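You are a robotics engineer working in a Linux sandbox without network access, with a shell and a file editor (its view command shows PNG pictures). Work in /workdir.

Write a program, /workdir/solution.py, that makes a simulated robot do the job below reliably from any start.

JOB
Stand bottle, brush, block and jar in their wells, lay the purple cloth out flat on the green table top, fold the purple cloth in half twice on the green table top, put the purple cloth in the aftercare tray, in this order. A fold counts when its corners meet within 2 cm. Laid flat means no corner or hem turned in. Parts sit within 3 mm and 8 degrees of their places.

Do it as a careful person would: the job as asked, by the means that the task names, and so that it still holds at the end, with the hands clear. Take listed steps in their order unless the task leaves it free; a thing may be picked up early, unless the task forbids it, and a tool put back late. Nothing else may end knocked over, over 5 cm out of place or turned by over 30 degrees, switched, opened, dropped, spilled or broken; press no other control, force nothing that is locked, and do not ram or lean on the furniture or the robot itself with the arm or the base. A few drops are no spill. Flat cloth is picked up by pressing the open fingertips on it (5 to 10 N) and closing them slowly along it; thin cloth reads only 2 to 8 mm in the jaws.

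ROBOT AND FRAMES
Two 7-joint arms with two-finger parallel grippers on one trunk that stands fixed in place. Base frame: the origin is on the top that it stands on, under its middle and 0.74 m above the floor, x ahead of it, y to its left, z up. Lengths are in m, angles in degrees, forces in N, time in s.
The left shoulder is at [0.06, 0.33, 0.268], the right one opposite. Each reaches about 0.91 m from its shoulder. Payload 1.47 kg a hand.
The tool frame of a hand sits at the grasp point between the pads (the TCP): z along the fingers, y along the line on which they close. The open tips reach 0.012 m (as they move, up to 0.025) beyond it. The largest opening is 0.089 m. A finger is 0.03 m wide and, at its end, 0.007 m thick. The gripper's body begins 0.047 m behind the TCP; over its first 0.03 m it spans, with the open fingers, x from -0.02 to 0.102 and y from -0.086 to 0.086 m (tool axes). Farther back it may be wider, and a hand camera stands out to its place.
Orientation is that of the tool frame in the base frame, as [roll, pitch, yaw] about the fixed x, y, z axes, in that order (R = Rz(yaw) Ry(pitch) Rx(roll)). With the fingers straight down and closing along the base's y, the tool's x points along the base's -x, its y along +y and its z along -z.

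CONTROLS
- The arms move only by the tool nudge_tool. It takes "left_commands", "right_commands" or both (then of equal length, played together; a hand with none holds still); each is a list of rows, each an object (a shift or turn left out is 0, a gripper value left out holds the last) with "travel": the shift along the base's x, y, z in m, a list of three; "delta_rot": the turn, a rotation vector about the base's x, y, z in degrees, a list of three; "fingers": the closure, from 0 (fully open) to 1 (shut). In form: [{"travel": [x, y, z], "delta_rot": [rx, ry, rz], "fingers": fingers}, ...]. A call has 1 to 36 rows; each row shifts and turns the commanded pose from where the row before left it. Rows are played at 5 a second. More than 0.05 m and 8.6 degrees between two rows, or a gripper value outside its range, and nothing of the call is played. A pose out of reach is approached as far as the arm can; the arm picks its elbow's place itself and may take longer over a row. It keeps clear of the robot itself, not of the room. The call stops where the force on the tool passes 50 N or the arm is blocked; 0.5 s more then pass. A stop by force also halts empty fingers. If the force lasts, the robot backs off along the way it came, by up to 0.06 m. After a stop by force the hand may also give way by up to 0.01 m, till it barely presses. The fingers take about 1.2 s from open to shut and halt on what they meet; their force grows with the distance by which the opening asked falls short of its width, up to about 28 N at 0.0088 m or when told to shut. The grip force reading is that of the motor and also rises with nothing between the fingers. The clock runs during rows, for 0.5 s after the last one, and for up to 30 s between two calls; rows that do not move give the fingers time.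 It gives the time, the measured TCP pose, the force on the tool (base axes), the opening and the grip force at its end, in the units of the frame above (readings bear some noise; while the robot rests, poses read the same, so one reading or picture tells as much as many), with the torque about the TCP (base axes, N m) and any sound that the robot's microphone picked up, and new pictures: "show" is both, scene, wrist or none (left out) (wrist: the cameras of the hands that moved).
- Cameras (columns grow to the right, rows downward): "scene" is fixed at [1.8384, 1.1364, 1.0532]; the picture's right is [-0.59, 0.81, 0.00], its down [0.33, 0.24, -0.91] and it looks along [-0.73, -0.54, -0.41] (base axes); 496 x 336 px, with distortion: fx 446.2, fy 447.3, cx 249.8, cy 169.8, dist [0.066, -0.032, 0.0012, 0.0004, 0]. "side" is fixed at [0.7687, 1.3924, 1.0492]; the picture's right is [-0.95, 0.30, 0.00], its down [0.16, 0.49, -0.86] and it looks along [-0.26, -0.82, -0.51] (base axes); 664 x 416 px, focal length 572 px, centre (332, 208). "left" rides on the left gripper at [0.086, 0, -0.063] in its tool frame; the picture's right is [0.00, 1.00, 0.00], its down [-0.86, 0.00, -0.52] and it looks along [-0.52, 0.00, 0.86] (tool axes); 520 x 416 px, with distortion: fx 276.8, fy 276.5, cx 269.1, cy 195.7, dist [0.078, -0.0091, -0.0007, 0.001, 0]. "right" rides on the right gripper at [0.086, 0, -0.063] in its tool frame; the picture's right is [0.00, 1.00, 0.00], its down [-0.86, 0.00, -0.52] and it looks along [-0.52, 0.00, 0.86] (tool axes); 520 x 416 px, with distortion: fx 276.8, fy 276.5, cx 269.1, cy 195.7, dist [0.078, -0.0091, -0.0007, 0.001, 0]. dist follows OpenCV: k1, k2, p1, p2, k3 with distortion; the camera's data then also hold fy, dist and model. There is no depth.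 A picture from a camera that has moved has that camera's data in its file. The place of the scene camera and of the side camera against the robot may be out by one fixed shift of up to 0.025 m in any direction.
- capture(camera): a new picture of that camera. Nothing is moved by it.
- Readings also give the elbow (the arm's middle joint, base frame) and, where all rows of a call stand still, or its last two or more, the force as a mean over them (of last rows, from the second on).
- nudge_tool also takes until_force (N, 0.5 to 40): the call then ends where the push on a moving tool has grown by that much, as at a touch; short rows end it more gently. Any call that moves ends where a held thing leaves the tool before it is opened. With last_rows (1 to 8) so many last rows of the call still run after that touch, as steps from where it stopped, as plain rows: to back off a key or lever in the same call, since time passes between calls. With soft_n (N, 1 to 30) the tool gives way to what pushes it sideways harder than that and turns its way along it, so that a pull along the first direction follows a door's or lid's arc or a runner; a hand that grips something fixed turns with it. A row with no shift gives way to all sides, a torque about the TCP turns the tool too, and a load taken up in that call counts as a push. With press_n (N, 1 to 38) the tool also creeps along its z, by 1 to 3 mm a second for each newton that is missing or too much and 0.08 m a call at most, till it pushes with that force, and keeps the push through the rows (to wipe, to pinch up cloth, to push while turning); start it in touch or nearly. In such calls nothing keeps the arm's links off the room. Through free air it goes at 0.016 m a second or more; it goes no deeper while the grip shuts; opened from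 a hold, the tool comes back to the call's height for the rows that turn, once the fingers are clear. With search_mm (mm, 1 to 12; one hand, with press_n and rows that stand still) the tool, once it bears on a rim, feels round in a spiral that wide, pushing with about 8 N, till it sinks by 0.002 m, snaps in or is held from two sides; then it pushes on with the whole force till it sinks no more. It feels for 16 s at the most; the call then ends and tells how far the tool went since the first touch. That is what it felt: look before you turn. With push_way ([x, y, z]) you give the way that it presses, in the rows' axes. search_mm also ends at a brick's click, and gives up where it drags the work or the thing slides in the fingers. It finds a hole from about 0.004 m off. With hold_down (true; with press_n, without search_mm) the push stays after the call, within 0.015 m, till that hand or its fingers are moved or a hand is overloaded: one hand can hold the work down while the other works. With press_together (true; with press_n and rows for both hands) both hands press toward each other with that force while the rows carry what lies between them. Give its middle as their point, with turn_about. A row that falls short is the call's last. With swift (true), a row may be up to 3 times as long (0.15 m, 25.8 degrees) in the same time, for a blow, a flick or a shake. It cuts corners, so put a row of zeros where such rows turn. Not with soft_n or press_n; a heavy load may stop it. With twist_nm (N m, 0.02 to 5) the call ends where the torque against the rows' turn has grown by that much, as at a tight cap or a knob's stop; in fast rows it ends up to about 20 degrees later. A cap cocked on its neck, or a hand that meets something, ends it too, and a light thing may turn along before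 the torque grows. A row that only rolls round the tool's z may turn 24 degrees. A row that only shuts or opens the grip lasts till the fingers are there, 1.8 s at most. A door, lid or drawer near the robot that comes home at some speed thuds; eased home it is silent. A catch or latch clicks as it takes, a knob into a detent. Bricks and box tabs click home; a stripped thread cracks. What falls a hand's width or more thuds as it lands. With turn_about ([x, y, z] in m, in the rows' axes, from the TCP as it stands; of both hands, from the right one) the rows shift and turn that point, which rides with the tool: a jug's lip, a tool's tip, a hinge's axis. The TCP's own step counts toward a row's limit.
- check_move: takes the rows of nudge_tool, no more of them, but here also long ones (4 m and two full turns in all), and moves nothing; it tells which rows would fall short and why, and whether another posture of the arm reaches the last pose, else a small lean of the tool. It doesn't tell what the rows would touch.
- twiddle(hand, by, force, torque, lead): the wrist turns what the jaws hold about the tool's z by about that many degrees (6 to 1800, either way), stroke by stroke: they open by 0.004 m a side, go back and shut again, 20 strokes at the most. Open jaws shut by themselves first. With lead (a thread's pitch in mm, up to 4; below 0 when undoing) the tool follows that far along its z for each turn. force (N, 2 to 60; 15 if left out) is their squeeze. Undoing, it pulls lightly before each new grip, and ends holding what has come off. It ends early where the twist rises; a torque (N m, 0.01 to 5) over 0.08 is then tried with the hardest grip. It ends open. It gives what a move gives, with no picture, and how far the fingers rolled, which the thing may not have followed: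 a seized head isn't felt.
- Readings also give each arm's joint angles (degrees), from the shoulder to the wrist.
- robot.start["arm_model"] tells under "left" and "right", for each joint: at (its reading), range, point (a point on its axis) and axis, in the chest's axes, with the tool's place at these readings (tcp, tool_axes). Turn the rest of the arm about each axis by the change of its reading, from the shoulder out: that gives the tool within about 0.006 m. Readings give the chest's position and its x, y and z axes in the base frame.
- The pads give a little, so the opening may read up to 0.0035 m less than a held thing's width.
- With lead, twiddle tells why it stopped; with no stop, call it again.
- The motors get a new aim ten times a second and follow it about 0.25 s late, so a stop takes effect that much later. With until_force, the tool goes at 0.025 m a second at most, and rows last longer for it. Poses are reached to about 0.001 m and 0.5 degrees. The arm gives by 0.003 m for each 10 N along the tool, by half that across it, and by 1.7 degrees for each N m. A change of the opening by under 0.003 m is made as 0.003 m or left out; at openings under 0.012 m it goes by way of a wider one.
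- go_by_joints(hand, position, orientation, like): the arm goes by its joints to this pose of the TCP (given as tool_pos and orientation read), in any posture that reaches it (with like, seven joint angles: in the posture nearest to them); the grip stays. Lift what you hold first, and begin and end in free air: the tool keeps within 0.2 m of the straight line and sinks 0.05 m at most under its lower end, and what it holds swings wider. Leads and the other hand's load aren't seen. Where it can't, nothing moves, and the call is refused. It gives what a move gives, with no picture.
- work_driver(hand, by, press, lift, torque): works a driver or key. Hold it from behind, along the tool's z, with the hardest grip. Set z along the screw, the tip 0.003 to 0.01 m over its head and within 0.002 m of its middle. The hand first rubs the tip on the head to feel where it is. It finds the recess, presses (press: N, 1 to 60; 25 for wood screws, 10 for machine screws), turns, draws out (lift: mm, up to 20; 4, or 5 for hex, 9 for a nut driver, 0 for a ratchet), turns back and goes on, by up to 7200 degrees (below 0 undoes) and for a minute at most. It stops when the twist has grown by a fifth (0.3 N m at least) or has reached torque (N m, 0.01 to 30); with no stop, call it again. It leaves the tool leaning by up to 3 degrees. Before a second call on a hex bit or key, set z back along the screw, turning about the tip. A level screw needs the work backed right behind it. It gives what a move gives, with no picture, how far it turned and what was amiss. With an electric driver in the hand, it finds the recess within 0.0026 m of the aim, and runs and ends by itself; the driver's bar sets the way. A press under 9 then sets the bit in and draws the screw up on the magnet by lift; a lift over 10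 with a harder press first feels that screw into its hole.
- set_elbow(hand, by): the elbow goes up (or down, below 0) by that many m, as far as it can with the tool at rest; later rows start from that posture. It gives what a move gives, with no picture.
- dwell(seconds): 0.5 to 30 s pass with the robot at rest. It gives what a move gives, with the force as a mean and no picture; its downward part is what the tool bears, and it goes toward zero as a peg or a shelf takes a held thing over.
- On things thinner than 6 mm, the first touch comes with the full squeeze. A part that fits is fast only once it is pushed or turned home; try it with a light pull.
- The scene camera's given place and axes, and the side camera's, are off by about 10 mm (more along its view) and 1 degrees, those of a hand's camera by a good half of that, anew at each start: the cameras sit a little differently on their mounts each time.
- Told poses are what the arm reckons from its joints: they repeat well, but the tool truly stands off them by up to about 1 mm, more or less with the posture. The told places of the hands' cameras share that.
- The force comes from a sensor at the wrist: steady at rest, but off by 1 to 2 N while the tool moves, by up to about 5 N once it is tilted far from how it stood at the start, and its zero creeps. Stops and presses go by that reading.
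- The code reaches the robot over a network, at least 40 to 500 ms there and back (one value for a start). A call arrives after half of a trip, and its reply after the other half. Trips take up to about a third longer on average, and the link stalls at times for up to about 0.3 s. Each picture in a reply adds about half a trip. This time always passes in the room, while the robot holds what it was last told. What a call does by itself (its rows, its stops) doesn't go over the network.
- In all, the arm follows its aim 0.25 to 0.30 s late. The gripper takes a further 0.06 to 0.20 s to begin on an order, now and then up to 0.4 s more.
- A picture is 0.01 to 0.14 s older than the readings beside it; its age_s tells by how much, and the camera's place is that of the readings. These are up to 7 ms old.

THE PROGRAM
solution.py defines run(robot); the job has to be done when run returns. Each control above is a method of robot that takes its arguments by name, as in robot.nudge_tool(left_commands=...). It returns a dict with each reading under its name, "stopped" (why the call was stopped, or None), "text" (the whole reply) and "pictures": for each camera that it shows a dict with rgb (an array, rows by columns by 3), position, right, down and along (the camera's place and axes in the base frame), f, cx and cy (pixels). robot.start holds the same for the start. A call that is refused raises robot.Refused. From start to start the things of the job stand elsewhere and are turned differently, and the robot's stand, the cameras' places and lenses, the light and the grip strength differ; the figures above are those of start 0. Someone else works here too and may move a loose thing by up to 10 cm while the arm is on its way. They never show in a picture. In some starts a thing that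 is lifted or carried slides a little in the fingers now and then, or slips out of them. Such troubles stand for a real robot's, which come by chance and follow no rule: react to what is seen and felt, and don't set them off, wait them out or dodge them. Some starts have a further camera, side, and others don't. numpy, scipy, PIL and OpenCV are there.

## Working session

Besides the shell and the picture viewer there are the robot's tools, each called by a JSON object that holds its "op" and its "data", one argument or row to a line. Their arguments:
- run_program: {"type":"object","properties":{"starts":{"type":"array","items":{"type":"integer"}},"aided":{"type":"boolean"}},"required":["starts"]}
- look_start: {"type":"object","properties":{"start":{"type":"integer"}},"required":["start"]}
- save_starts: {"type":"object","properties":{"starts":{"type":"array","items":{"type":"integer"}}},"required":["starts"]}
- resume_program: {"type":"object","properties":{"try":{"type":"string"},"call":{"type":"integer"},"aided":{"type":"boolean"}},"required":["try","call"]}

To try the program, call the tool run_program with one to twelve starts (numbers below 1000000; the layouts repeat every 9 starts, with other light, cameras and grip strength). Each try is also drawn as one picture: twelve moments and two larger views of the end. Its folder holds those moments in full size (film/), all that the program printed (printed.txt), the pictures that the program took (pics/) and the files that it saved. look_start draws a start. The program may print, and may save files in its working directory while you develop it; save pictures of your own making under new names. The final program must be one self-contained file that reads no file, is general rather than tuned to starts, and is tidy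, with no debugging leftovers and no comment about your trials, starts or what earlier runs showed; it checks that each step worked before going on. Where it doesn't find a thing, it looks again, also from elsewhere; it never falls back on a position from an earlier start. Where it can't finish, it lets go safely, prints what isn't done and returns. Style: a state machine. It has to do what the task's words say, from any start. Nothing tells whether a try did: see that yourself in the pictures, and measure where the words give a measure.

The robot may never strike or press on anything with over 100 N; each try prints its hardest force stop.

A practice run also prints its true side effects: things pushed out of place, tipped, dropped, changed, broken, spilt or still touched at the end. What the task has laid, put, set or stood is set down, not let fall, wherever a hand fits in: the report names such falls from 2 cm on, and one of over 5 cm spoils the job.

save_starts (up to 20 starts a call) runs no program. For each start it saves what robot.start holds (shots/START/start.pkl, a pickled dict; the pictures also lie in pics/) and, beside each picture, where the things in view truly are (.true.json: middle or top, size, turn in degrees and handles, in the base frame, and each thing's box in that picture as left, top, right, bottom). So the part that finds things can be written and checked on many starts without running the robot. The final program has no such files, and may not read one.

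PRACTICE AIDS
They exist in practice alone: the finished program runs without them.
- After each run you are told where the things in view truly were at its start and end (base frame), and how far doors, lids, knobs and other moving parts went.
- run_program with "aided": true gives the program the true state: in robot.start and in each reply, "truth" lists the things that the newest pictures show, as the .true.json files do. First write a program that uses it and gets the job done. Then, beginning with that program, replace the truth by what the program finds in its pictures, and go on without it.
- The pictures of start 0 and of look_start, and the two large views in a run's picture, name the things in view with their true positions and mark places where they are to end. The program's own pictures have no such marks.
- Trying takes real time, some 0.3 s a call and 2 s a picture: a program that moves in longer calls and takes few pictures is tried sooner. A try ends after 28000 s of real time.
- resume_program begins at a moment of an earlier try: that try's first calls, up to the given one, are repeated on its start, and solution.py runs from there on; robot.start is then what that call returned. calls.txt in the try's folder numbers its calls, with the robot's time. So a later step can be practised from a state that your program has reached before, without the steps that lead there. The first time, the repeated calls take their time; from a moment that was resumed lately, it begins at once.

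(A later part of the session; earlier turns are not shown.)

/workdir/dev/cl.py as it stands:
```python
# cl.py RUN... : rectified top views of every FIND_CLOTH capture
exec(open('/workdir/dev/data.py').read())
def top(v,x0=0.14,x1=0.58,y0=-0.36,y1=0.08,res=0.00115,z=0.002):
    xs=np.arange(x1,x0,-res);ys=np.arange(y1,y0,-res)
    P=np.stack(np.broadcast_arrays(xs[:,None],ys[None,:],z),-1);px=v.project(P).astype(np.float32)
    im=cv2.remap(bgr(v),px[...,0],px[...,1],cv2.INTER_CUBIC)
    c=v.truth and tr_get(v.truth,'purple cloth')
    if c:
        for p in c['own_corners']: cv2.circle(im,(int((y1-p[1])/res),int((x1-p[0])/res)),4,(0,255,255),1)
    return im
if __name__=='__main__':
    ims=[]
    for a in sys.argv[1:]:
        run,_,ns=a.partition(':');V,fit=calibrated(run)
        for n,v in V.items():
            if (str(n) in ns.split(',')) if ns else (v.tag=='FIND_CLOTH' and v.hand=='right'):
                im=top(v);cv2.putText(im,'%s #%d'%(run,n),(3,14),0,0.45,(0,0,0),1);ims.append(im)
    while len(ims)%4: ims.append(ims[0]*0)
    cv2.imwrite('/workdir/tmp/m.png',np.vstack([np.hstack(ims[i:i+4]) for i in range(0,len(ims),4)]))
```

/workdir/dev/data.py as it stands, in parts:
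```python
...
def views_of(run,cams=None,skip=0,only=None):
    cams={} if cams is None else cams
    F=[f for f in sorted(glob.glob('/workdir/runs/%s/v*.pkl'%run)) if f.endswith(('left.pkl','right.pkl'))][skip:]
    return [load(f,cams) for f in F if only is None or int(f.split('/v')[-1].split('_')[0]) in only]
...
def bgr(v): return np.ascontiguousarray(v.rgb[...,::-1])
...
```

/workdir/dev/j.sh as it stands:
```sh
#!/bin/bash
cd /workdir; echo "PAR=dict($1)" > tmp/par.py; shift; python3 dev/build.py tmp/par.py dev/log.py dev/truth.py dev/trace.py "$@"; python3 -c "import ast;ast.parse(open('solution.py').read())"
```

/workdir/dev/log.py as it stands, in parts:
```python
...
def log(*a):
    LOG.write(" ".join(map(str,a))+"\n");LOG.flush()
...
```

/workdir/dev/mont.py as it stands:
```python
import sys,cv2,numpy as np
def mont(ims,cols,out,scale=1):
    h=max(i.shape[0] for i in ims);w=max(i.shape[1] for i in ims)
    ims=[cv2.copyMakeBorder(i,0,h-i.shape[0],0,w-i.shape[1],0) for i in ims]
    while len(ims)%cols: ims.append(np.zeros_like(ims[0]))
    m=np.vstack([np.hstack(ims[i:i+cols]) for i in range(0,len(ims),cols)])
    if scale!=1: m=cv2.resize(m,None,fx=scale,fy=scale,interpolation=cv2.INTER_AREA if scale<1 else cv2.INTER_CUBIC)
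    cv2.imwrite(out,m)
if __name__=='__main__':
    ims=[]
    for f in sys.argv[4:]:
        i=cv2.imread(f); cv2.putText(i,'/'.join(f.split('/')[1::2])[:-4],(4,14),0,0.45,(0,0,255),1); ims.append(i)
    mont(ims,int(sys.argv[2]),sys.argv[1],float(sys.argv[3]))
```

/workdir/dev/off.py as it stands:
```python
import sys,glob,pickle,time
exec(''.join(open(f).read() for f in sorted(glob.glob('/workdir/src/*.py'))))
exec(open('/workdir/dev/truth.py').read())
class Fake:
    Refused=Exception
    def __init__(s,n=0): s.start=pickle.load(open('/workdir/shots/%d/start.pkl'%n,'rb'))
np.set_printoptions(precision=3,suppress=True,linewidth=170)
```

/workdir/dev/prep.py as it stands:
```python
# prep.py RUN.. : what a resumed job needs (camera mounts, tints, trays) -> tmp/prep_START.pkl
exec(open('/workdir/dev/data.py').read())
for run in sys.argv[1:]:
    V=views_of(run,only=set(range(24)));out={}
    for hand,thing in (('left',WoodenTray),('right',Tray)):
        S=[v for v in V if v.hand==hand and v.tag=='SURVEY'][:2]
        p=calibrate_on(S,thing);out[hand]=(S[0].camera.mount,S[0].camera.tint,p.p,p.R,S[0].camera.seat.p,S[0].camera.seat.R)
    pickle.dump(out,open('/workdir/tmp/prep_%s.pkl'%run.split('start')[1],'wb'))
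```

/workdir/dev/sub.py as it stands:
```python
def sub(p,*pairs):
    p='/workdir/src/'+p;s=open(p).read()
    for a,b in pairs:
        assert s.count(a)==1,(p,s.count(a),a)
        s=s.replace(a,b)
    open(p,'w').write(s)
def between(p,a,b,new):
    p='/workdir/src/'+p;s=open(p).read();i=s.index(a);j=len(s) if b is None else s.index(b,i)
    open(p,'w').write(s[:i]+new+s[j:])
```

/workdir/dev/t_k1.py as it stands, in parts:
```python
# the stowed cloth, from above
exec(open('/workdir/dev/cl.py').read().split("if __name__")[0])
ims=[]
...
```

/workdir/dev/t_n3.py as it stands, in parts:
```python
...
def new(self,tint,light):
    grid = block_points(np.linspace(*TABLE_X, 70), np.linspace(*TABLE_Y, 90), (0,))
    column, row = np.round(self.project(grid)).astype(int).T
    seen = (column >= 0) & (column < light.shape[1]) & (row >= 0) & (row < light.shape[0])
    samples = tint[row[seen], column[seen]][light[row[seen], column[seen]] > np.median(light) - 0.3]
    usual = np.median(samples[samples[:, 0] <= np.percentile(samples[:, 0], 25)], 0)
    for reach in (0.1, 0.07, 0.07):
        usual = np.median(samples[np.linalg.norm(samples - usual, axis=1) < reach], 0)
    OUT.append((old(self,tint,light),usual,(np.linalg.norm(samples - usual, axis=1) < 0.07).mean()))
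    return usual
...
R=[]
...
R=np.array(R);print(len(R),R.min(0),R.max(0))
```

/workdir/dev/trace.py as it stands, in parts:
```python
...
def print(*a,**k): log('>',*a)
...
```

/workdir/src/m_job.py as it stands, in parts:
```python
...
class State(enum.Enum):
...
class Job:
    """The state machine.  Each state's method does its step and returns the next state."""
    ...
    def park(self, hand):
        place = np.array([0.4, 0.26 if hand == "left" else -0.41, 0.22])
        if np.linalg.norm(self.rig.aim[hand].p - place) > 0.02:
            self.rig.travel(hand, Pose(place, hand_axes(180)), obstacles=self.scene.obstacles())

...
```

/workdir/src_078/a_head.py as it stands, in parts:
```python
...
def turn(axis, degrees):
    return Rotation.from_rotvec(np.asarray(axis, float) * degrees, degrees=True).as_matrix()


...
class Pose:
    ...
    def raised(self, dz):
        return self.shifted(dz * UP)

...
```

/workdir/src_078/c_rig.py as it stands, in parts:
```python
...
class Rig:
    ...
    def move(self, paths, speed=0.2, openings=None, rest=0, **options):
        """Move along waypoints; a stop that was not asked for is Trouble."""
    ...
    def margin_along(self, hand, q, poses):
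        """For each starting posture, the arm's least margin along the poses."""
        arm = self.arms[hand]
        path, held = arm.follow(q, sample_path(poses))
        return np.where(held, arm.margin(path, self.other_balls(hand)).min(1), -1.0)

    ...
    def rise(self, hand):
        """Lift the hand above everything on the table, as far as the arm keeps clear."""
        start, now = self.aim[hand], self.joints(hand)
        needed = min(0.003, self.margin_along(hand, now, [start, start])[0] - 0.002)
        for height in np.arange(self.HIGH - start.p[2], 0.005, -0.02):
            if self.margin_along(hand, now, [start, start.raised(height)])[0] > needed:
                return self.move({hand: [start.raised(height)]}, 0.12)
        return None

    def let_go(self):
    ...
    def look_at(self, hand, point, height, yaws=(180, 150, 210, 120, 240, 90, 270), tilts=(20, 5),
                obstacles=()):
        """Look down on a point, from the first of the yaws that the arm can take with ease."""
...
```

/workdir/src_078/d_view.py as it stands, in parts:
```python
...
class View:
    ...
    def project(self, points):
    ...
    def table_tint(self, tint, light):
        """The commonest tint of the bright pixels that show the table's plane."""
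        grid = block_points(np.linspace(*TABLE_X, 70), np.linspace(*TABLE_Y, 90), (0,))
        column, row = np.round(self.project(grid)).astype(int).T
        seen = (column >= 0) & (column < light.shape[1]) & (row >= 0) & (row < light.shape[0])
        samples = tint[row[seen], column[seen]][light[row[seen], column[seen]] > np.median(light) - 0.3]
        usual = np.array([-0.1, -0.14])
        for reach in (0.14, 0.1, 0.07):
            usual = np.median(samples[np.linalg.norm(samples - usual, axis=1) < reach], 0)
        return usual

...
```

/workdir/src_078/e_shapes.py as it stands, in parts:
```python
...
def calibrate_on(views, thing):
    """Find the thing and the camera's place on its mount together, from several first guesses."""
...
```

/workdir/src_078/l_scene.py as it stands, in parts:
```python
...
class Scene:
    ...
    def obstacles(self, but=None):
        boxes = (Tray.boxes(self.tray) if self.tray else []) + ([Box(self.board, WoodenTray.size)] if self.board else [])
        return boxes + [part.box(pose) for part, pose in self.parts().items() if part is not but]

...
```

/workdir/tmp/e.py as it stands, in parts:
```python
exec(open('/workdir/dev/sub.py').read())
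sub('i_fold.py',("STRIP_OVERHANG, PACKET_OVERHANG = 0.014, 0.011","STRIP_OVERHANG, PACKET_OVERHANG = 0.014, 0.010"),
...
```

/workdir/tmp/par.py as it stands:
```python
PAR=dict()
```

```bash
cd /workdir && python3 - <<'E'
exec(open('dev/sub.py').read())
sub('d_view.py',('''        usual = np.array([-0.1, -0.14])
        for reach in (0.14, 0.1, 0.07):
''','''        usual = np.median(samples[samples[:, 0] <= np.percentile(samples[:, 0], 25)], 0)
        for reach in (0.1, 0.07, 0.07):
'''),('''"""The commonest tint of the bright pixels that show the table's plane."""''','''"""The greenest common tint among the bright pixels that show the table's plane."""'''))
sub('c_rig.py',('''        for height in np.arange(self.HIGH - start.p[2], 0.005, -0.02):
            if self.margin_along(hand, now, [start, start.raised(height)])[0] > needed:
                return self.move({hand: [start.raised(height)]}, 0.12)
        return None
''','''        for height, lean in itertools.product(np.arange(self.HIGH - start.p[2], 0.009, -0.02), (0, 6, -6, 12, -12)):
            leaning = Pose(start.p, turn(start.R[:, 1], lean) @ start.R)
            path = [leaning.raised(0.004), leaning.raised(height)]
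            if self.margin_along(hand, now, [start, *path])[0] > needed and self.in_reach({hand: path}, 0.12):
                return self.move({hand: path}, 0.12)
        return None

    def in_reach(self, paths, speed):
        """Whether the controller itself expects to follow these waypoints."""
        rows = self.rows(paths, speed)
        return "fall short" not in self.robot.check_move(**{h + "_commands": r for h, r in rows.items()})["text"]
'''),('''as far as the arm keeps clear."""''','''as far as the arm keeps clear; it may lean a little."""'''))
E
sed -n '/STATE MAKE_ROOM/,$p' runs/081_start78/log.txt | cut -c1-230 | head -50; grep "capture" runs/081_start80/log.txt | sed -n '/FIND_CLOTH/,$p' | head -8
```

```text
STATE MAKE_ROOM 221.6 n 91
> spot [ 0.3835 -0.13    0.    ] 0.0 -0.0049999999999999975
  #92 225s go_by  l p[0.3583, -0.0469, 0.1701] F[0.3, 0.0, 0.0] w0.0888 q[28, 40, 41, 79, 154, -70, -129]  
  #93 227s nudge  l p[0.3582, -0.0473, 0.075] F[0.0, 0.1, 0.2] w0.0000 q[29, 46, 39, 86, 148, -59, -125]  
  #94 229s nudge  l p[0.3574, -0.0475, 0.0302] F[0.1, -0.2, 0.2] w0.0000 q[30, 50, 37, 88, 145, -54, -123]  
  #95 233s nudge {'until_force': 12} l p[0.3797, 0.0103, 0.03] F[0.0, -0.6, 0.1] w0.0000 q[21, 44, 36, 97, 147, -50, -129]  
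  #96 235s nudge  l p[0.3758, -0.0008, 0.0851] F[0.2, 0.2, -0.1] w0.0000 q[21, 40, 39, 94, 151, -56, -131]  
  #97 238s nudge  l p[0.3148, 0.1939, 0.2995] F[0.7, -0.6, 0.4] w0.0884 q[14, -6, 29, 115, 163, -76, -72]  
  #98 capture left MAKE_ROOM
  #99 capture left MAKE_ROOM
STATE DRAW_CLOTH 238.2 n 99
> spot [ 0.3742 -0.142   0.    ] -4.0 0.021033357576818956
> draw [0.3004 0.1994 0.    ] 0.0075713850130009 [ 0.3502 -0.2529  0.004 ]
  #100 242s go_by  l p[0.5309, 0.1194, 0.4157] F[2.8, 1.8, 1.9] w0.0884 q[28, -22, 8, 137, 75, -8, -16]  
  #101 244s go_by  l p[0.3001, 0.1997, 0.1697] F[-0.2, -0.1, 0.0] w0.0884 q[42, -38, -13, 159, -9, 58, 37]  
  #102 246s nudge  l p[0.3006, 0.1996, 0.0613] F[0.4, 0.0, 0.3] w0.0316 q[42, -19, -16, 168, -10, 31, 35]  
  #103 248s nudge {'until_force': 4.8999999999999995} l p[0.3009, 0.1996, 0.0316] F[-0.3, 0.6, 2.7] w0.0316 q[42, -11, -16, 169, -8, 22, 33] STOP stopped in row 9 (left hand): the force on the tool changed by as much as was asked 
  #104 249s nudge {'press_n': 7, 'push_way': [0, 0, -1]} l p[0.3012, 0.1984, 0.0313] F[-1.1, 0.9, 8.3] w0.0320 q[43, -11, -16, 168, -8, 22, 34]  
  #105 252s nudge {'press_n': 7, 'push_way': [0, 0, -1]} l p[0.3027, 0.2135, 0.0314] F[-0.5, -1.4, 7.1] w0.0008 q[40, -12, -18, 170, -9, 22, 32]  
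  #106 253s nudge  l p[0.3011, 0.215, 0.0347] F[0.2, -0.1, 0.0] w0.0004 q[40, -14, -17, 170, -10, 24, 32]  
> pinched [0.0004]
> DRAW_CLOTH: the fingers have not caught the cloth
STATE LET_GO 252.6 n 106
  #107 253s nudge  l p[0.3009, 0.2151, 0.0411] F[0.1, 0.1, 0.3] w0.0000 q[40, -16, -17, 170, -10, 26, 32] STOP stopped in row 1 (left hand): the held thing left the tool 
> LET_GO: stopped in row 1 (left hand): the held thing left the tool; the commanded pose is now the measured one
STATE LET_GO 253.2 n 107
  #108 255s nudge  l p[0.3006, 0.2153, 0.1709] F[-0.2, -0.1, 0.2] w0.0000 q[38, -40, -12, 160, -9, 59, 32]  
STATE FIND_CLOTH 255.4 n 108
  #109 258s nudge  l p[0.3682, 0.2447, 0.3187] F[0.2, 0.1, 0.2] w0.0884 q[36, -37, -14, 134, -11, 77, 26]  
  #110 capture left FIND_CLOTH
> edge 0.0 0 0.54
> tray False [0. 0. 0.] [0. 0. 0.]
> cloth [[0.21, 0.1769], [0.4556, 0.209], [0.4656, 0.3259], [0.1926, 0.3109]] [0.2477 0.1173 0.2733 0.1351] 0.473
> TRUE cloth [[447, 219, 4], [467, 326, 3], [192, 310, 1], [212, 173, 6]] dist [109, 271, 239, 275, 297, 139] {'lies_open': 0.49}
STATE MAKE_ROOM 257.7 n 110
> spot [ 0.3742 -0.142   0.    ] -4.0 0.022332001621063705
STATE DRAW_CLOTH 257.7 n 110
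> spot [ 0.3742 -0.142   0.    ] -4.0 0.022332001621063705
> draw [0.2674 0.2095 0.    ] 0.008455297640868477 [ 0.3252 -0.2509  0.004 ]
  #111 261s nudge  l p[0.2671, 0.2096, 0.0601] F[0.2, 0.0, -0.1] w0.0320 q[39, -27, -12, 174, -10, 33, 37]  
  #112 264s nudge {'until_force': 4.8999999999999995} l p[0.2682, 0.2094, 0.0319] F[0.5, -0.3, 1.1] w0.0324 q[39, -18, -12, 175, -10, 24, 36] STOP stopped in row 9 (left hand): the force on the tool changed by as much as was asked
  #113 265s nudge {'press_n': 7, 'push_way': [0, 0, -1]} l p[0.2686, 0.209, 0.0314] F[-0.7, 0.2, 6.4] w0.0324 q[39, -18, -12, 175, -10, 23, 36]  
  #114 267s nudge {'press_n': 7, 'push_way': [0, 0, -1]} l p[0.2691, 0.2246, 0.0317] F[-1.2, -1.9, 9.9] w0.0032 q[36, -20, -14, 176, -11, 24, 34]  
  #115 268s nudge  l p[0.2676, 0.2255, 0.0348] F[0.4, -0.2, 0.1] w0.0027 q[36, -22, -13, 176, -12, 25, 34]  
> pinched [0.0027]
  #116 276s nudge  l p[0.3256, -0.2512, 0.0299] F[0.0, 0.1, 0.6] w0.0027 q[63, 47, 4, 82, -4, 51, 68]  
  #117 277s nudge {'press_n': 3} l p[0.3255, -0.2659, 0.0299] F[0.1, 0.1, 0.0] w0.0320 q[63, 49, 4, 77, -4, 54, 68]  
  #118 279s nudge  l p[0.3258, -0.2661, 0.091] F[0.0, -0.1, 0.0] w0.0320 q[63, 44, 4, 76, -3, 60, 68]  
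STATE FIND_CLOTH 279.2 n 118
  #119 283s nudge  l p[0.3997, 0.2603, 0.2187] F[0.2, 0.0, 0.4] w0.0320 q[32, -25, -19, 141, -9, 63, 19]  
  #95 capture left FIND_CLOTH
  #97 capture left FIND_CLOTH
  #105 capture left MAKE_ROOM
  #106 capture left MAKE_ROOM
  #117 capture right FIND_CLOTH
  #134 capture right FIND_CLOTH
  #153 capture right FIND_CLOTH
  #173 capture right FIND_CLOTH
```

```bash
cd /workdir && python3 - <<'E'
exec(open('/workdir/dev/cl.py').read().split("if __name__")[0])
ims=[]
for run,ns in (('081_start78',None),('081_start80',(106,117,134,153))):
    cams={};V=views_of(run,cams,only=None if ns is None else set(ns)|set(range(14)))
    for h,t in (('left',WoodenTray),('right',Tray)): calibrate_on([v for v in V if v.hand==h and v.tag=='SURVEY'][:2],t)
    V=[v for v in V if v.n in ns] if ns else [v for v in V if v.n in (99,110)]+[v for v in V if v.n>119 and v.tag=='FIND_CLOTH'][:2]
    for v in V:
        im=top(v,y0=0.0,y1=0.44,res=0.0014) if v.hand=='left' else top(v,res=0.0014)
        cv2.putText(im,'%s #%d'%(run,v.n),(3,14),0,0.45,(0,0,0),1);ims.append(im[:314,:314])
cv2.imwrite('/workdir/tmp/m.png',np.vstack([np.hstack(ims[i:i+4]) for i in range(0,len(ims),4)]))
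E
grep -E "hems|pair" runs/081_start78/log.txt | head -4 | cut -c1-250;  grep -E "hems|pair|draw|pinched" runs/081_start80/log.txt | head -8 | cut -c1-250
```

```text
> hems [(np.float64(0.013), [0.167, -0.096], [0.42, 0.013]), (np.float64(0.068), [0.298, -0.305], [0.167, -0.096]), (np.float64(0.07), [0.268, -0.3], [0.167, -0.096])]
> hems [(np.float64(0.013), [0.167, -0.096], [0.42, 0.013]), (np.float64(0.068), [0.298, -0.305], [0.167, -0.096]), (np.float64(0.07), [0.268, -0.3], [0.167, -0.096])]
> pair 0.008 None
> hems [(np.float64(0.012), [0.167, -0.095], [0.42, 0.011]), (np.float64(0.059), [0.299, -0.308], [0.167, -0.095]), (np.float64(0.064), [0.273, -0.305], [0.167, -0.095])]
> draw [0.3278 0.1779 0.    ] 0.034045560669466374 [ 0.3795 -0.263   0.004 ]
> pinched [0.0016]
> hems [(np.float64(0.012), [0.193, -0.081], [0.457, 0.004])]
> hems [(np.float64(0.012), [0.193, -0.081], [0.457, 0.004])]
> pair 0.033554479653663566 {'left': array([ 57.3098,   0.5309,  13.3673, 125.4164,  -0.1524,  54.0694,  88.6816]), 'right': array([ 20.4005,   9.3419,  18.7365, 115.0902,  -3.602 ,  56.1093,  22.9919])}
> pinched [0.0023, 0.0023]
> pair 0.02137694090079014 {'left': array([ 49.5706,  -0.3812,   0.3015, 126.4608,   0.0018,  53.9223, -39.0867]), 'right': array([  95.8303,   25.3587,  -96.9456,  126.8918, -150.5893,  -59.931 , -108.6765])}
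> hems [(np.float64(0.015), [0.523, -0.273], [0.249, -0.267]), (np.float64(0.022), [0.249, -0.267], [0.258, -0.0]), (np.float64(0.024), [0.529, 0.001], [0.523, -0.273])]
```

View /workdir/tmp/m.png

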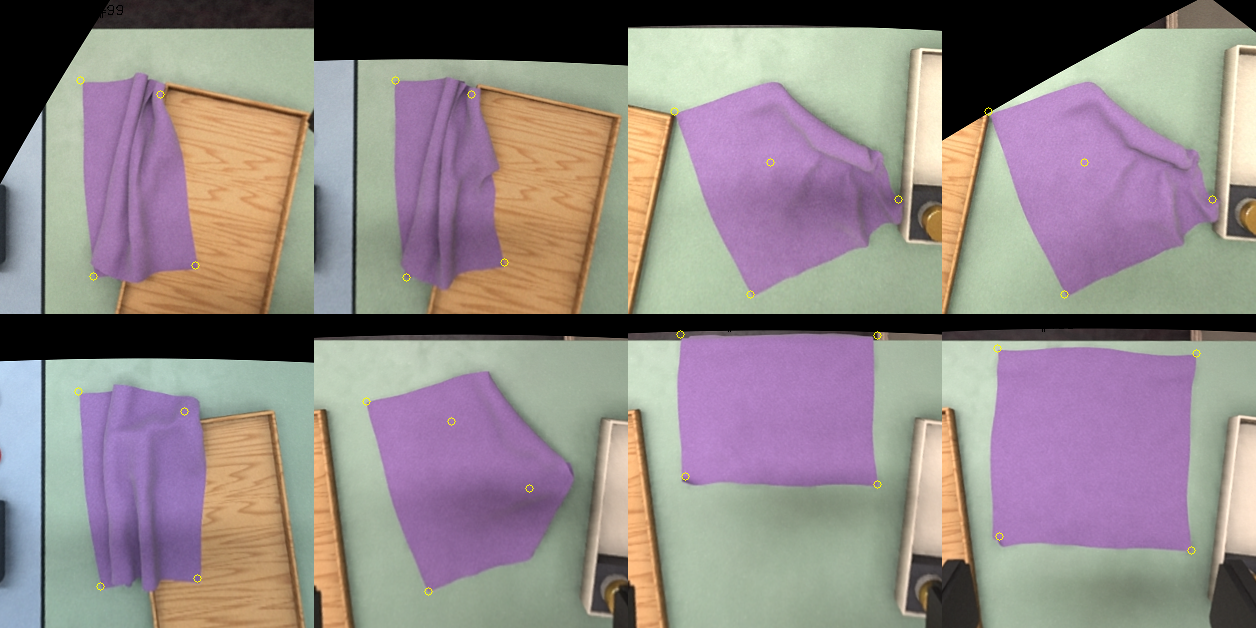

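```bash
cd /workdir && python3 dev/prep.py 081_start80; python3 dev/prep.py 081_start78; python3 dev/prep.py 081_start73; cat > tmp/x.py <<'E'
def find_cloth(self):
    rig=self.rig;self.park('left')
    for yaw,tilt,h in ((180,20,0.15),(130,20,0.13),(90,25,0.13),(200,25,0.13)):
        try: rig.look_at('right',(0.262,-0.003),h,(yaw,),(tilt,tilt-15),self.scene.obstacles())
        except Exception as e: log(repr(e))
    return State.DONE
Job.find_cloth=find_cloth
E
dev/j.sh "begin='FIND_CLOTH',at=(0.385,-0.137,0)" tmp/x.py
```

```text
(no output)
```

{"op": "resume_program", "data": {
  "try": "081_start80",
  "call": 153,
  "aided": true
}}

```text
start 80: the program ran to its end; ended at 381 s after 10 calls; force stops 0; side effects: ck cloth on the floor; picture: runs/084_start80/film.png
truly, at the start (base frame, m): aftercare tray middle [0.301, -0.399, 0.014], turned 85.0 degrees; chain wash bottle middle [0.176, -0.23, 0.04], turned 62.0 degrees; chain brush middle [0.257, -0.221, 0.038], turned 96.0 degrees; buffing block middle [0.328, -0.251, 0.03], turned 90.0 degrees; polish jar middle [0.472, -0.19, 0.021], turned 129.0 degrees; purple cloth middle [0.341, 0.238, 0.01], its own corners [[0.447, 0.18, 0.001], [0.468, 0.328, 0.003], [0.196, 0.3, 0.001], [0.207, 0.143, 0.007]], 61% lying open; green table top top [0.185, -0.072, 0.0], turned -90.0 degrees; aftercare tray top [0.333, -0.401, 0.004], turned -95.0 degrees; wooden tray middle [0.272, 0.119, 0.009], turned 103.0 degrees
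truly, at the end (base frame, m): aftercare tray middle [0.298, -0.402, 0.014], turned 83.0 degrees; chain wash bottle middle [0.199, -0.458, 0.044], turned 60.0 degrees; chain brush middle [0.204, -0.416, 0.042], turned 49.0 degrees; buffing block middle [0.208, -0.378, 0.034], turned 83.0 degrees; polish jar middle [0.213, -0.33, 0.025], turned 128.0 degrees; purple cloth middle [0.567, -0.165, -0.734], its own corners [[0.571, -0.365, -0.736], [0.409, -0.167, -0.739], [0.526, 0.009, -0.739], [0.584, -0.168, -0.712]], 66% lying open; green table top top [0.185, -0.072, 0.0], turned -90.0 degrees; aftercare tray top [0.33, -0.406, 0.004], turned -97.0 degrees; wooden tray middle [0.272, 0.141, 0.009], turned 97.0 degrees; battery pack middle [0.27, 0.468, 0.025], turned 90.0 degrees; red lead middle [0.385, 0.538, 0.003]; yellow lead middle [0.465, 0.538, 0.003]; lens stand middle [0.269, 0.57, 0.055], turned 90.0 degrees
```

```bash
cd /workdir && cut -c1-150 runs/084_start80/log.txt | tail; python3 - <<'E'
exec(open('/workdir/dev/data.py').read())
ims=[]
for v in views_of('084_start80'):
    if v.tag!='FIND_CLOTH': continue
    c=v.project(np.array([0.262,-0.003,0.003])).astype(int);im=cv2.copyMakeBorder(bgr(v),100,100,100,100,0)[c[1]+20:c[1]+180,c[0]+20:c[0]+180]
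    ims.append(cv2.resize(im,None,fx=2,fy=2,interpolation=cv2.INTER_CUBIC))
cv2.imwrite('/workdir/tmp/m.png',np.hstack(ims))
E
```

```text
  #1 370s go_by  r p[0.3232, 0.1135, 0.241] F[-0.4, -0.3, 0.5] w0.0889 q[116, -16, -59, 136, 18, 23, 50]  
  #2 372s go_by  r p[0.2066, -0.0031, 0.1701] F[0.1, -0.1, 0.4] w0.0889 q[100, -22, -24, 149, -36, 53, 100]  
  #3 374s nudge  r p[0.2053, -0.0026, 0.0605] F[-0.3, 0.0, 0.4] w0.0889 q[96, -3, -24, 154, -44, 30, 110]  
  #4 capture right FIND_CLOTH
  #5 377s nudge  r p[0.2344, 0.0308, 0.0592] F[-0.4, -0.1, 0.3] w0.0889 q[90, 7, -24, 141, -4, 35, 119]  
  #6 capture right FIND_CLOTH
ValueError('max() iterable argument is empty')
  #7 381s nudge  r p[0.2164, -0.0184, 0.0516] F[-0.1, 0.1, 0.3] w0.0889 q[95, -5, -32, 158, -28, 21, 69]  
  #8 capture right FIND_CLOTH
> TRUE cloth [[571, -365, -736], [409, -167, -739], [526, 9, -739], [584, -168, -712]] dist [256, 377, 199, 211, 177, 188] {'lies_open': 0.66}
```

```bash
cd /workdir && ls runs/084_start80 runs/084_start80/film; head -5 runs/084_start80/log.txt | cut -c1-200; sed -n '/STATE LAY_FLAT 273/,/STATE LAY_FLAT 360/p' runs/081_start80/log.txt | cut -c1-150 | grep -v "^>"; sed -n 150,156p runs/081_start80/calls.txt; python3 -c "
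import cv2;im=cv2.imread('runs/084_start80/film.png');print(im.shape);cv2.imwrite('tmp/m.png',cv2.resize(im,None,fx=0.7,fy=0.7,interpolation=cv2.INTER_AREA))"
```

```text
runs/084_start80:
calls.txt
film
film.png
log.txt
pics
printed.txt
solution.py
v004_right.pkl
v006_right.pkl
v008_right.pkl

runs/084_start80/film:
00_0s.png
01_19s.png
02_47s.png
03_69s.png
04_90s.png
05_128s.png
06_164s.png
07_202s.png
08_239s.png
09_281s.png
10_335s.png
11_381s.png
STATE FIND_CLOTH 367.4 n 0
  #1 370s go_by  r p[0.3232, 0.1135, 0.241] F[-0.4, -0.3, 0.5] w0.0889 q[116, -16, -59, 136, 18, 23, 50]  
  #2 372s go_by  r p[0.2066, -0.0031, 0.1701] F[0.1, -0.1, 0.4] w0.0889 q[100, -22, -24, 149, -36, 53, 100]  
  #3 374s nudge  r p[0.2053, -0.0026, 0.0605] F[-0.3, 0.0, 0.4] w0.0889 q[96, -3, -24, 154, -44, 30, 110]  
  #4 capture right FIND_CLOTH
STATE LAY_FLAT 273.9 n 117
  #118 278s nudge  r p[0.4539, -0.0198, 0.1757] F[-0.4, -0.3, 0.5] w0.0369 q[20, 10, 19, 115, -3, 56, 23]  
  #119 280s go_by  l p[0.2408, 0.0239, 0.237] F[0.0, -0.4, -0.2] w0.0325 q[40, -28, 18, 142, 7, 60, 62]  
  #120 281s go_by  l p[0.2107, -0.0991, 0.1759] F[-0.4, 0.0, -0.1] w0.0325 q[52, 1, 18, 125, 0, 54, 89]  
  #121 282s nudge  l p[0.2109, -0.0973, 0.1753] F[0.2, 0.1, -0.2] w0.0364 q[52, 0, 18, 126, 0, 54, 88]  
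  #122 285s nudge  l p[0.2101, -0.0971, 0.037] F[0.0, 0.0, -0.1] w0.0364 q[58, 16, 13, 132, -7, 32, 93] r p[0.4531, -0.0199, 0.0377] F[0.0, -0.2, 0.3]
  #123 286s nudge {'until_force': 4.8999999999999995} l p[0.2103, -0.0979, 0.0264] F[-0.1, -0.2, 0.7] w0.0364 q[58, 18, 12, 132, -8, 30, 94] STOP stop
  #124 288s nudge {'until_force': 4.8999999999999995} r p[0.4535, -0.0199, 0.0263] F[-0.1, -0.2, 1.4] w0.0369 q[23, 25, 15, 121, -11, 35, 28] STOP sto
  #125 289s nudge {'press_n': 7, 'push_way': [0, 0, -1]} l p[0.211, -0.0993, 0.0259] F[-1.4, 2.1, 7.6] w0.0364 q[58, 18, 12, 132, -8, 30, 94] r p[0.45
  #126 292s nudge {'press_n': 7, 'push_way': [0, 0, -1]} l p[0.2164, -0.116, 0.0263] F[-0.5, 1.6, 7.0] w0.0023 q[58, 21, 12, 128, -8, 31, 94] r p[0.45
  #127 293s nudge  l p[0.2159, -0.115, 0.0282] F[0.1, 0.1, -0.3] w0.0023 q[58, 20, 12, 128, -8, 32, 94] r p[0.4589, -0.0375, 0.0275] F[-0.3, 0.0, 0.3]
  #128 300s nudge  l p[0.2339, -0.0053, 0.2698] F[0.5, 0.2, -0.2] w0.0023 q[44, -2, 2, 114, 25, 93, -48] r p[0.2337, -0.2563, 0.2696] F[0.3, -0.1, 0.3
  #129 307s nudge  l p[0.5732, -0.0046, 0.0379] F[0.0, 0.1, -0.5] w0.0023 q[38, 41, -6, 91, 6, 48, -61] r p[0.5731, -0.256, 0.0375] F[0.0, -0.3, 0.2] 
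  #130 309s nudge  l p[0.5975, -0.005, 0.0375] F[-0.3, -0.1, -0.4] w0.0504 q[36, 45, -6, 84, 6, 51, -62] r p[0.5971, -0.2567, 0.0376] F[-0.2, -0.2, 0.
  #131 311s nudge  l p[0.6071, -0.005, 0.0989] F[-0.2, -0.3, -0.1] w0.0504 q[36, 41, -6, 80, 5, 59, -62] r p[0.607, -0.2563, 0.0979] F[-0.1, -0.2, 0.0
STATE FIND_CLOTH 310.6 n 131
  #132 314s nudge  l p[0.3998, 0.2597, 0.2205] F[-0.2, 0.1, -0.2] w0.0504 q[32, -25, -19, 141, -9, 63, 19]  
  #133 318s nudge  r p[0.4211, -0.1303, 0.3196] F[-0.1, -0.2, 0.1] w0.0889 q[13, -17, 15, 120, 2, 72, 27]  
  #134 capture right FIND_CLOTH
STATE PULL_BACK 318.1 n 134
  #135 321s go_by  r p[0.6332, -0.1431, 0.274] F[-0.6, 0.0, 1.0] w0.0889 q[52, 4, -39, 124, -74, 6, -41]  
  #136 324s go_by  r p[0.3535, -0.2466, 0.1752] F[-0.4, 0.2, 0.5] w0.0889 q[96, 24, -97, 127, -152, -59, -108]  
  #137 325s nudge  r p[0.3538, -0.2457, 0.1761] F[-0.3, 0.5, 0.9] w0.0468 q[96, 25, -96, 126, -152, -60, -107]  
  #138 328s go_by  l p[0.3496, -0.0132, 0.176] F[-0.1, -0.1, -0.1] w0.0504 q[50, 0, 0, 127, 0, 54, -39]  
  #139 330s nudge  l p[0.3493, -0.0127, 0.1754] F[0.0, 0.1, 0.0] w0.0039 q[50, 0, 0, 126, 0, 54, -39]  
  #140 332s nudge  l p[0.3494, -0.0132, 0.0369] F[-0.2, -0.1, -0.3] w0.0039 q[49, 16, 1, 133, 0, 32, -39] r p[0.3538, -0.246, 0.0372] F[-0.1, -0.1, 0.
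  #141 334s nudge {'until_force': 3.5} l p[0.3498, -0.0139, 0.027] F[0.2, -0.7, 0.3] w0.0039 q[49, 17, 1, 133, -1, 30, -39] STOP stopped in row 5 (lef
  #142 336s nudge {'until_force': 3.5} r p[0.3543, -0.2464, 0.0267] F[-0.2, 0.1, 1.5] w0.0031 q[65, 31, -62, 136, -134, -39, -123] STOP stopped in row
  #143 337s nudge {'press_n': 5, 'push_way': [0, 0, -1]} l p[0.3504, -0.0141, 0.0265] F[-0.9, 0.8, 6.0] w0.0036 q[49, 17, 1, 133, -1, 30, -39] r p[0.3
  #144 341s nudge {'press_n': 5, 'push_way': [0, 0, -1]} l p[0.2638, -0.0128, 0.0265] F[0.5, -0.2, 3.9] w0.0029 q[55, 10, 4, 144, -2, 26, -29] r p[0.2
  #145 343s nudge  l p[0.2625, -0.0119, 0.0744] F[-0.1, -0.4, -0.5] w0.0029 q[54, 2, 5, 143, 0, 35, -31] r p[0.2616, -0.2475, 0.0752] F[-0.6, 0.0, -0.
STATE FIND_CLOTH 342.6 n 145
  #146 346s nudge  l p[0.3996, 0.2595, 0.2202] F[-0.2, 0.0, -0.6] w0.0029 q[22, -24, -10, 141, -4, 62, 15]  
  #147 349s nudge  r p[0.2605, -0.2472, 0.1703] F[-0.2, 0.1, -0.2] w0.0036 q[131, 32, -128, 145, -151, -59, -107]  
  #148 352s go_by  r p[0.3556, 0.0528, 0.319] F[-0.4, 0.2, 1.4] w0.0036 q[125, 21, -107, 138, -78, -64, -105]  
  #149 354s go_by  r p[0.495, 0.0193, 0.5537] F[-0.5, 0.4, 1.8] w0.0036 q[125, 7, -93, 132, -6, -65, -101]  
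  #150 356s go_by  r p[0.5515, -0.1681, 0.474] F[-0.7, 0.1, 0.7] w0.0036 q[116, -7, -67, 126, 68, -66, -102]  
  #151 359s go_by  r p[0.3378, -0.1296, 0.3002] F[-0.5, 0.0, 0.5] w0.0036 q[118, -21, -53, 118, 142, -70, -103]  
  #152 360s nudge  r p[0.3382, -0.1307, 0.3001] F[-0.2, 0.0, 0.6] w0.0889 q[117, -21, -53, 118, 142, -70, -103]  
  #153 capture right FIND_CLOTH
STATE LAY_FLAT 360.2 n 153
150 358.6 s go_by_joints
151 360.2 s nudge_tool
152 360.4 s capture
153 369.1 s go_by_joints
154 372.1 s go_by_joints
155 373.2 s nudge_tool
156 377.0 s nudge_tool
(1000, 1280, 3)
```

View /workdir/tmp/m.png

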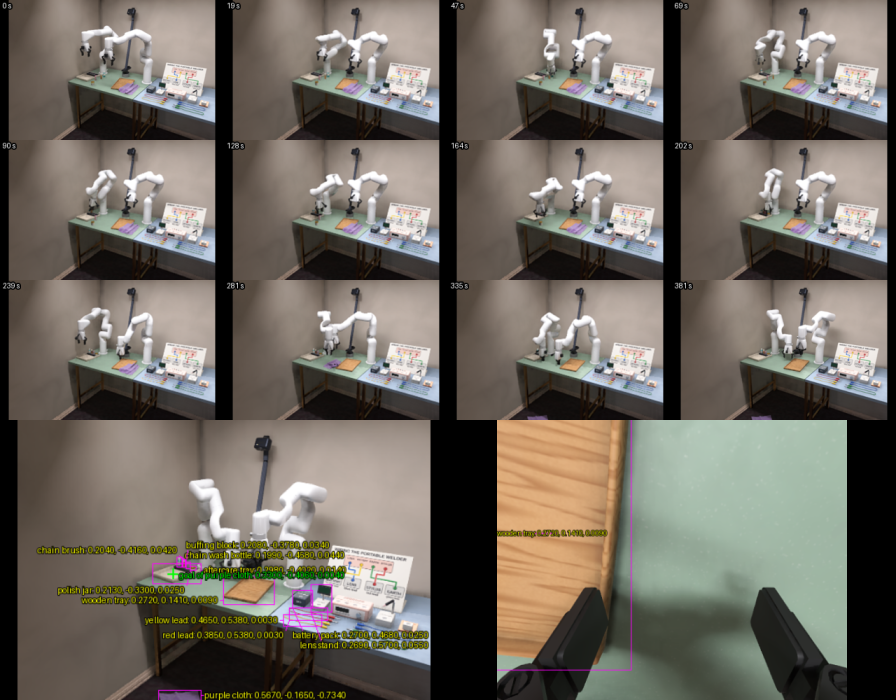

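```bash
cd /workdir && ls runs/084_start80/pics | tail -12; ls runs/081_start80/pics | sed -n 40,70p | tr '\n' ' '; diff <(head -153 runs/081_start80/calls.txt) <(head -153 runs/084_start80/calls.txt) | head -12; sed -n 115,135p runs/084_start80/calls.txt | tr '\n' ';'; cat runs/084_start80/printed.txt | head
```

```text
187_left.json
187_left.png
188_right.json
188_right.png
193_right.json
193_right.png
195_right.json
195_right.png
197_right.json
197_right.png
082_right.png 091_right.json 091_right.png 096_right.json 096_right.png 099_right.json 099_right.png 107_right.json 107_right.png 109_right.json 109_right.png 118_left.json 118_left.png 121_left.json 121_left.png 130_left.json 130_left.png 131_left.json 131_left.png 144_right.json 144_right.png 164_right.json 164_right.png 185_right.json 185_right.png 208_right.json 208_right.png 231_right.json 231_right.png 254_right.json 254_right.png 90,153c90,153
< 90 217.1 s go_by_joints
< 91 219.0 s go_by_joints
< 92 220.1 s nudge_tool
< 93 222.0 s nudge_tool
< 94 222.2 s capture
< 95 224.5 s nudge_tool
< 96 224.7 s capture
< 97 228.2 s go_by_joints
< 98 231.0 s go_by_joints
< 99 232.9 s nudge_tool
< 100 235.6 s nudge_tool
115 273.2 s nudge_tool;116 273.4 s capture;117 276.8 s nudge_tool;118 279.2 s go_by_joints;119 280.8 s go_by_joints;120 281.9 s nudge_tool;121 284.1 s nudge_tool;122 285.8 s nudge_tool;123 287.5 s nudge_tool;124 288.8 s nudge_tool;125 291.3 s nudge_tool;126 292.2 s nudge_tool;127 300.0 s nudge_tool;128 306.5 s nudge_tool;129 308.2 s nudge_tool;130 310.2 s nudge_tool;131 314.0 s nudge_tool;132 317.8 s nudge_tool;133 318.0 s capture;134 321.1 s go_by_joints;135 323.5 s go_by_joints;
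```

```bash
cd /workdir && ls runs/084_start80/pics/*.png | tail -14 | xargs -n1 basename | tr '\n' ' '; python3 - <<'E'
import cv2,glob,numpy as np
ims=[]
for r in ('081','084'):
    F=sorted(glob.glob('/workdir/runs/%s_start80/pics/*.png'%r));F=[f for f in F if 125<int(f.split('/')[-1][:3])<170][:4]
    print(F)
    ims.append(np.hstack([cv2.resize(cv2.imread(f),None,fx=0.55,fy=0.55,interpolation=cv2.INTER_AREA) for f in F]))
ims=[i[:,:min(j.shape[1] for j in ims)] for i in ims]
cv2.imwrite('/workdir/tmp/m.png',np.vstack(ims))
E
```

```text
187_left.png 188_right.png 193_right.png 195_right.png 197_right.png ['/workdir/runs/081_start80/pics/130_left.png', '/workdir/runs/081_start80/pics/131_left.png', '/workdir/runs/081_start80/pics/144_right.png', '/workdir/runs/081_start80/pics/164_right.png']
[]Traceback (most recent call last):
  File "<stdin>", line 6, in <module>
    return _nx.concatenate(arrs, 1, dtype=dtype, casting=casting)
           ~~~~~~~~~~~~~~~^^^^^^^^^^^^^^^^^^^^^^^^^^^^^^^^^^^^^^^
ValueError: need at least one array to concatenate
```

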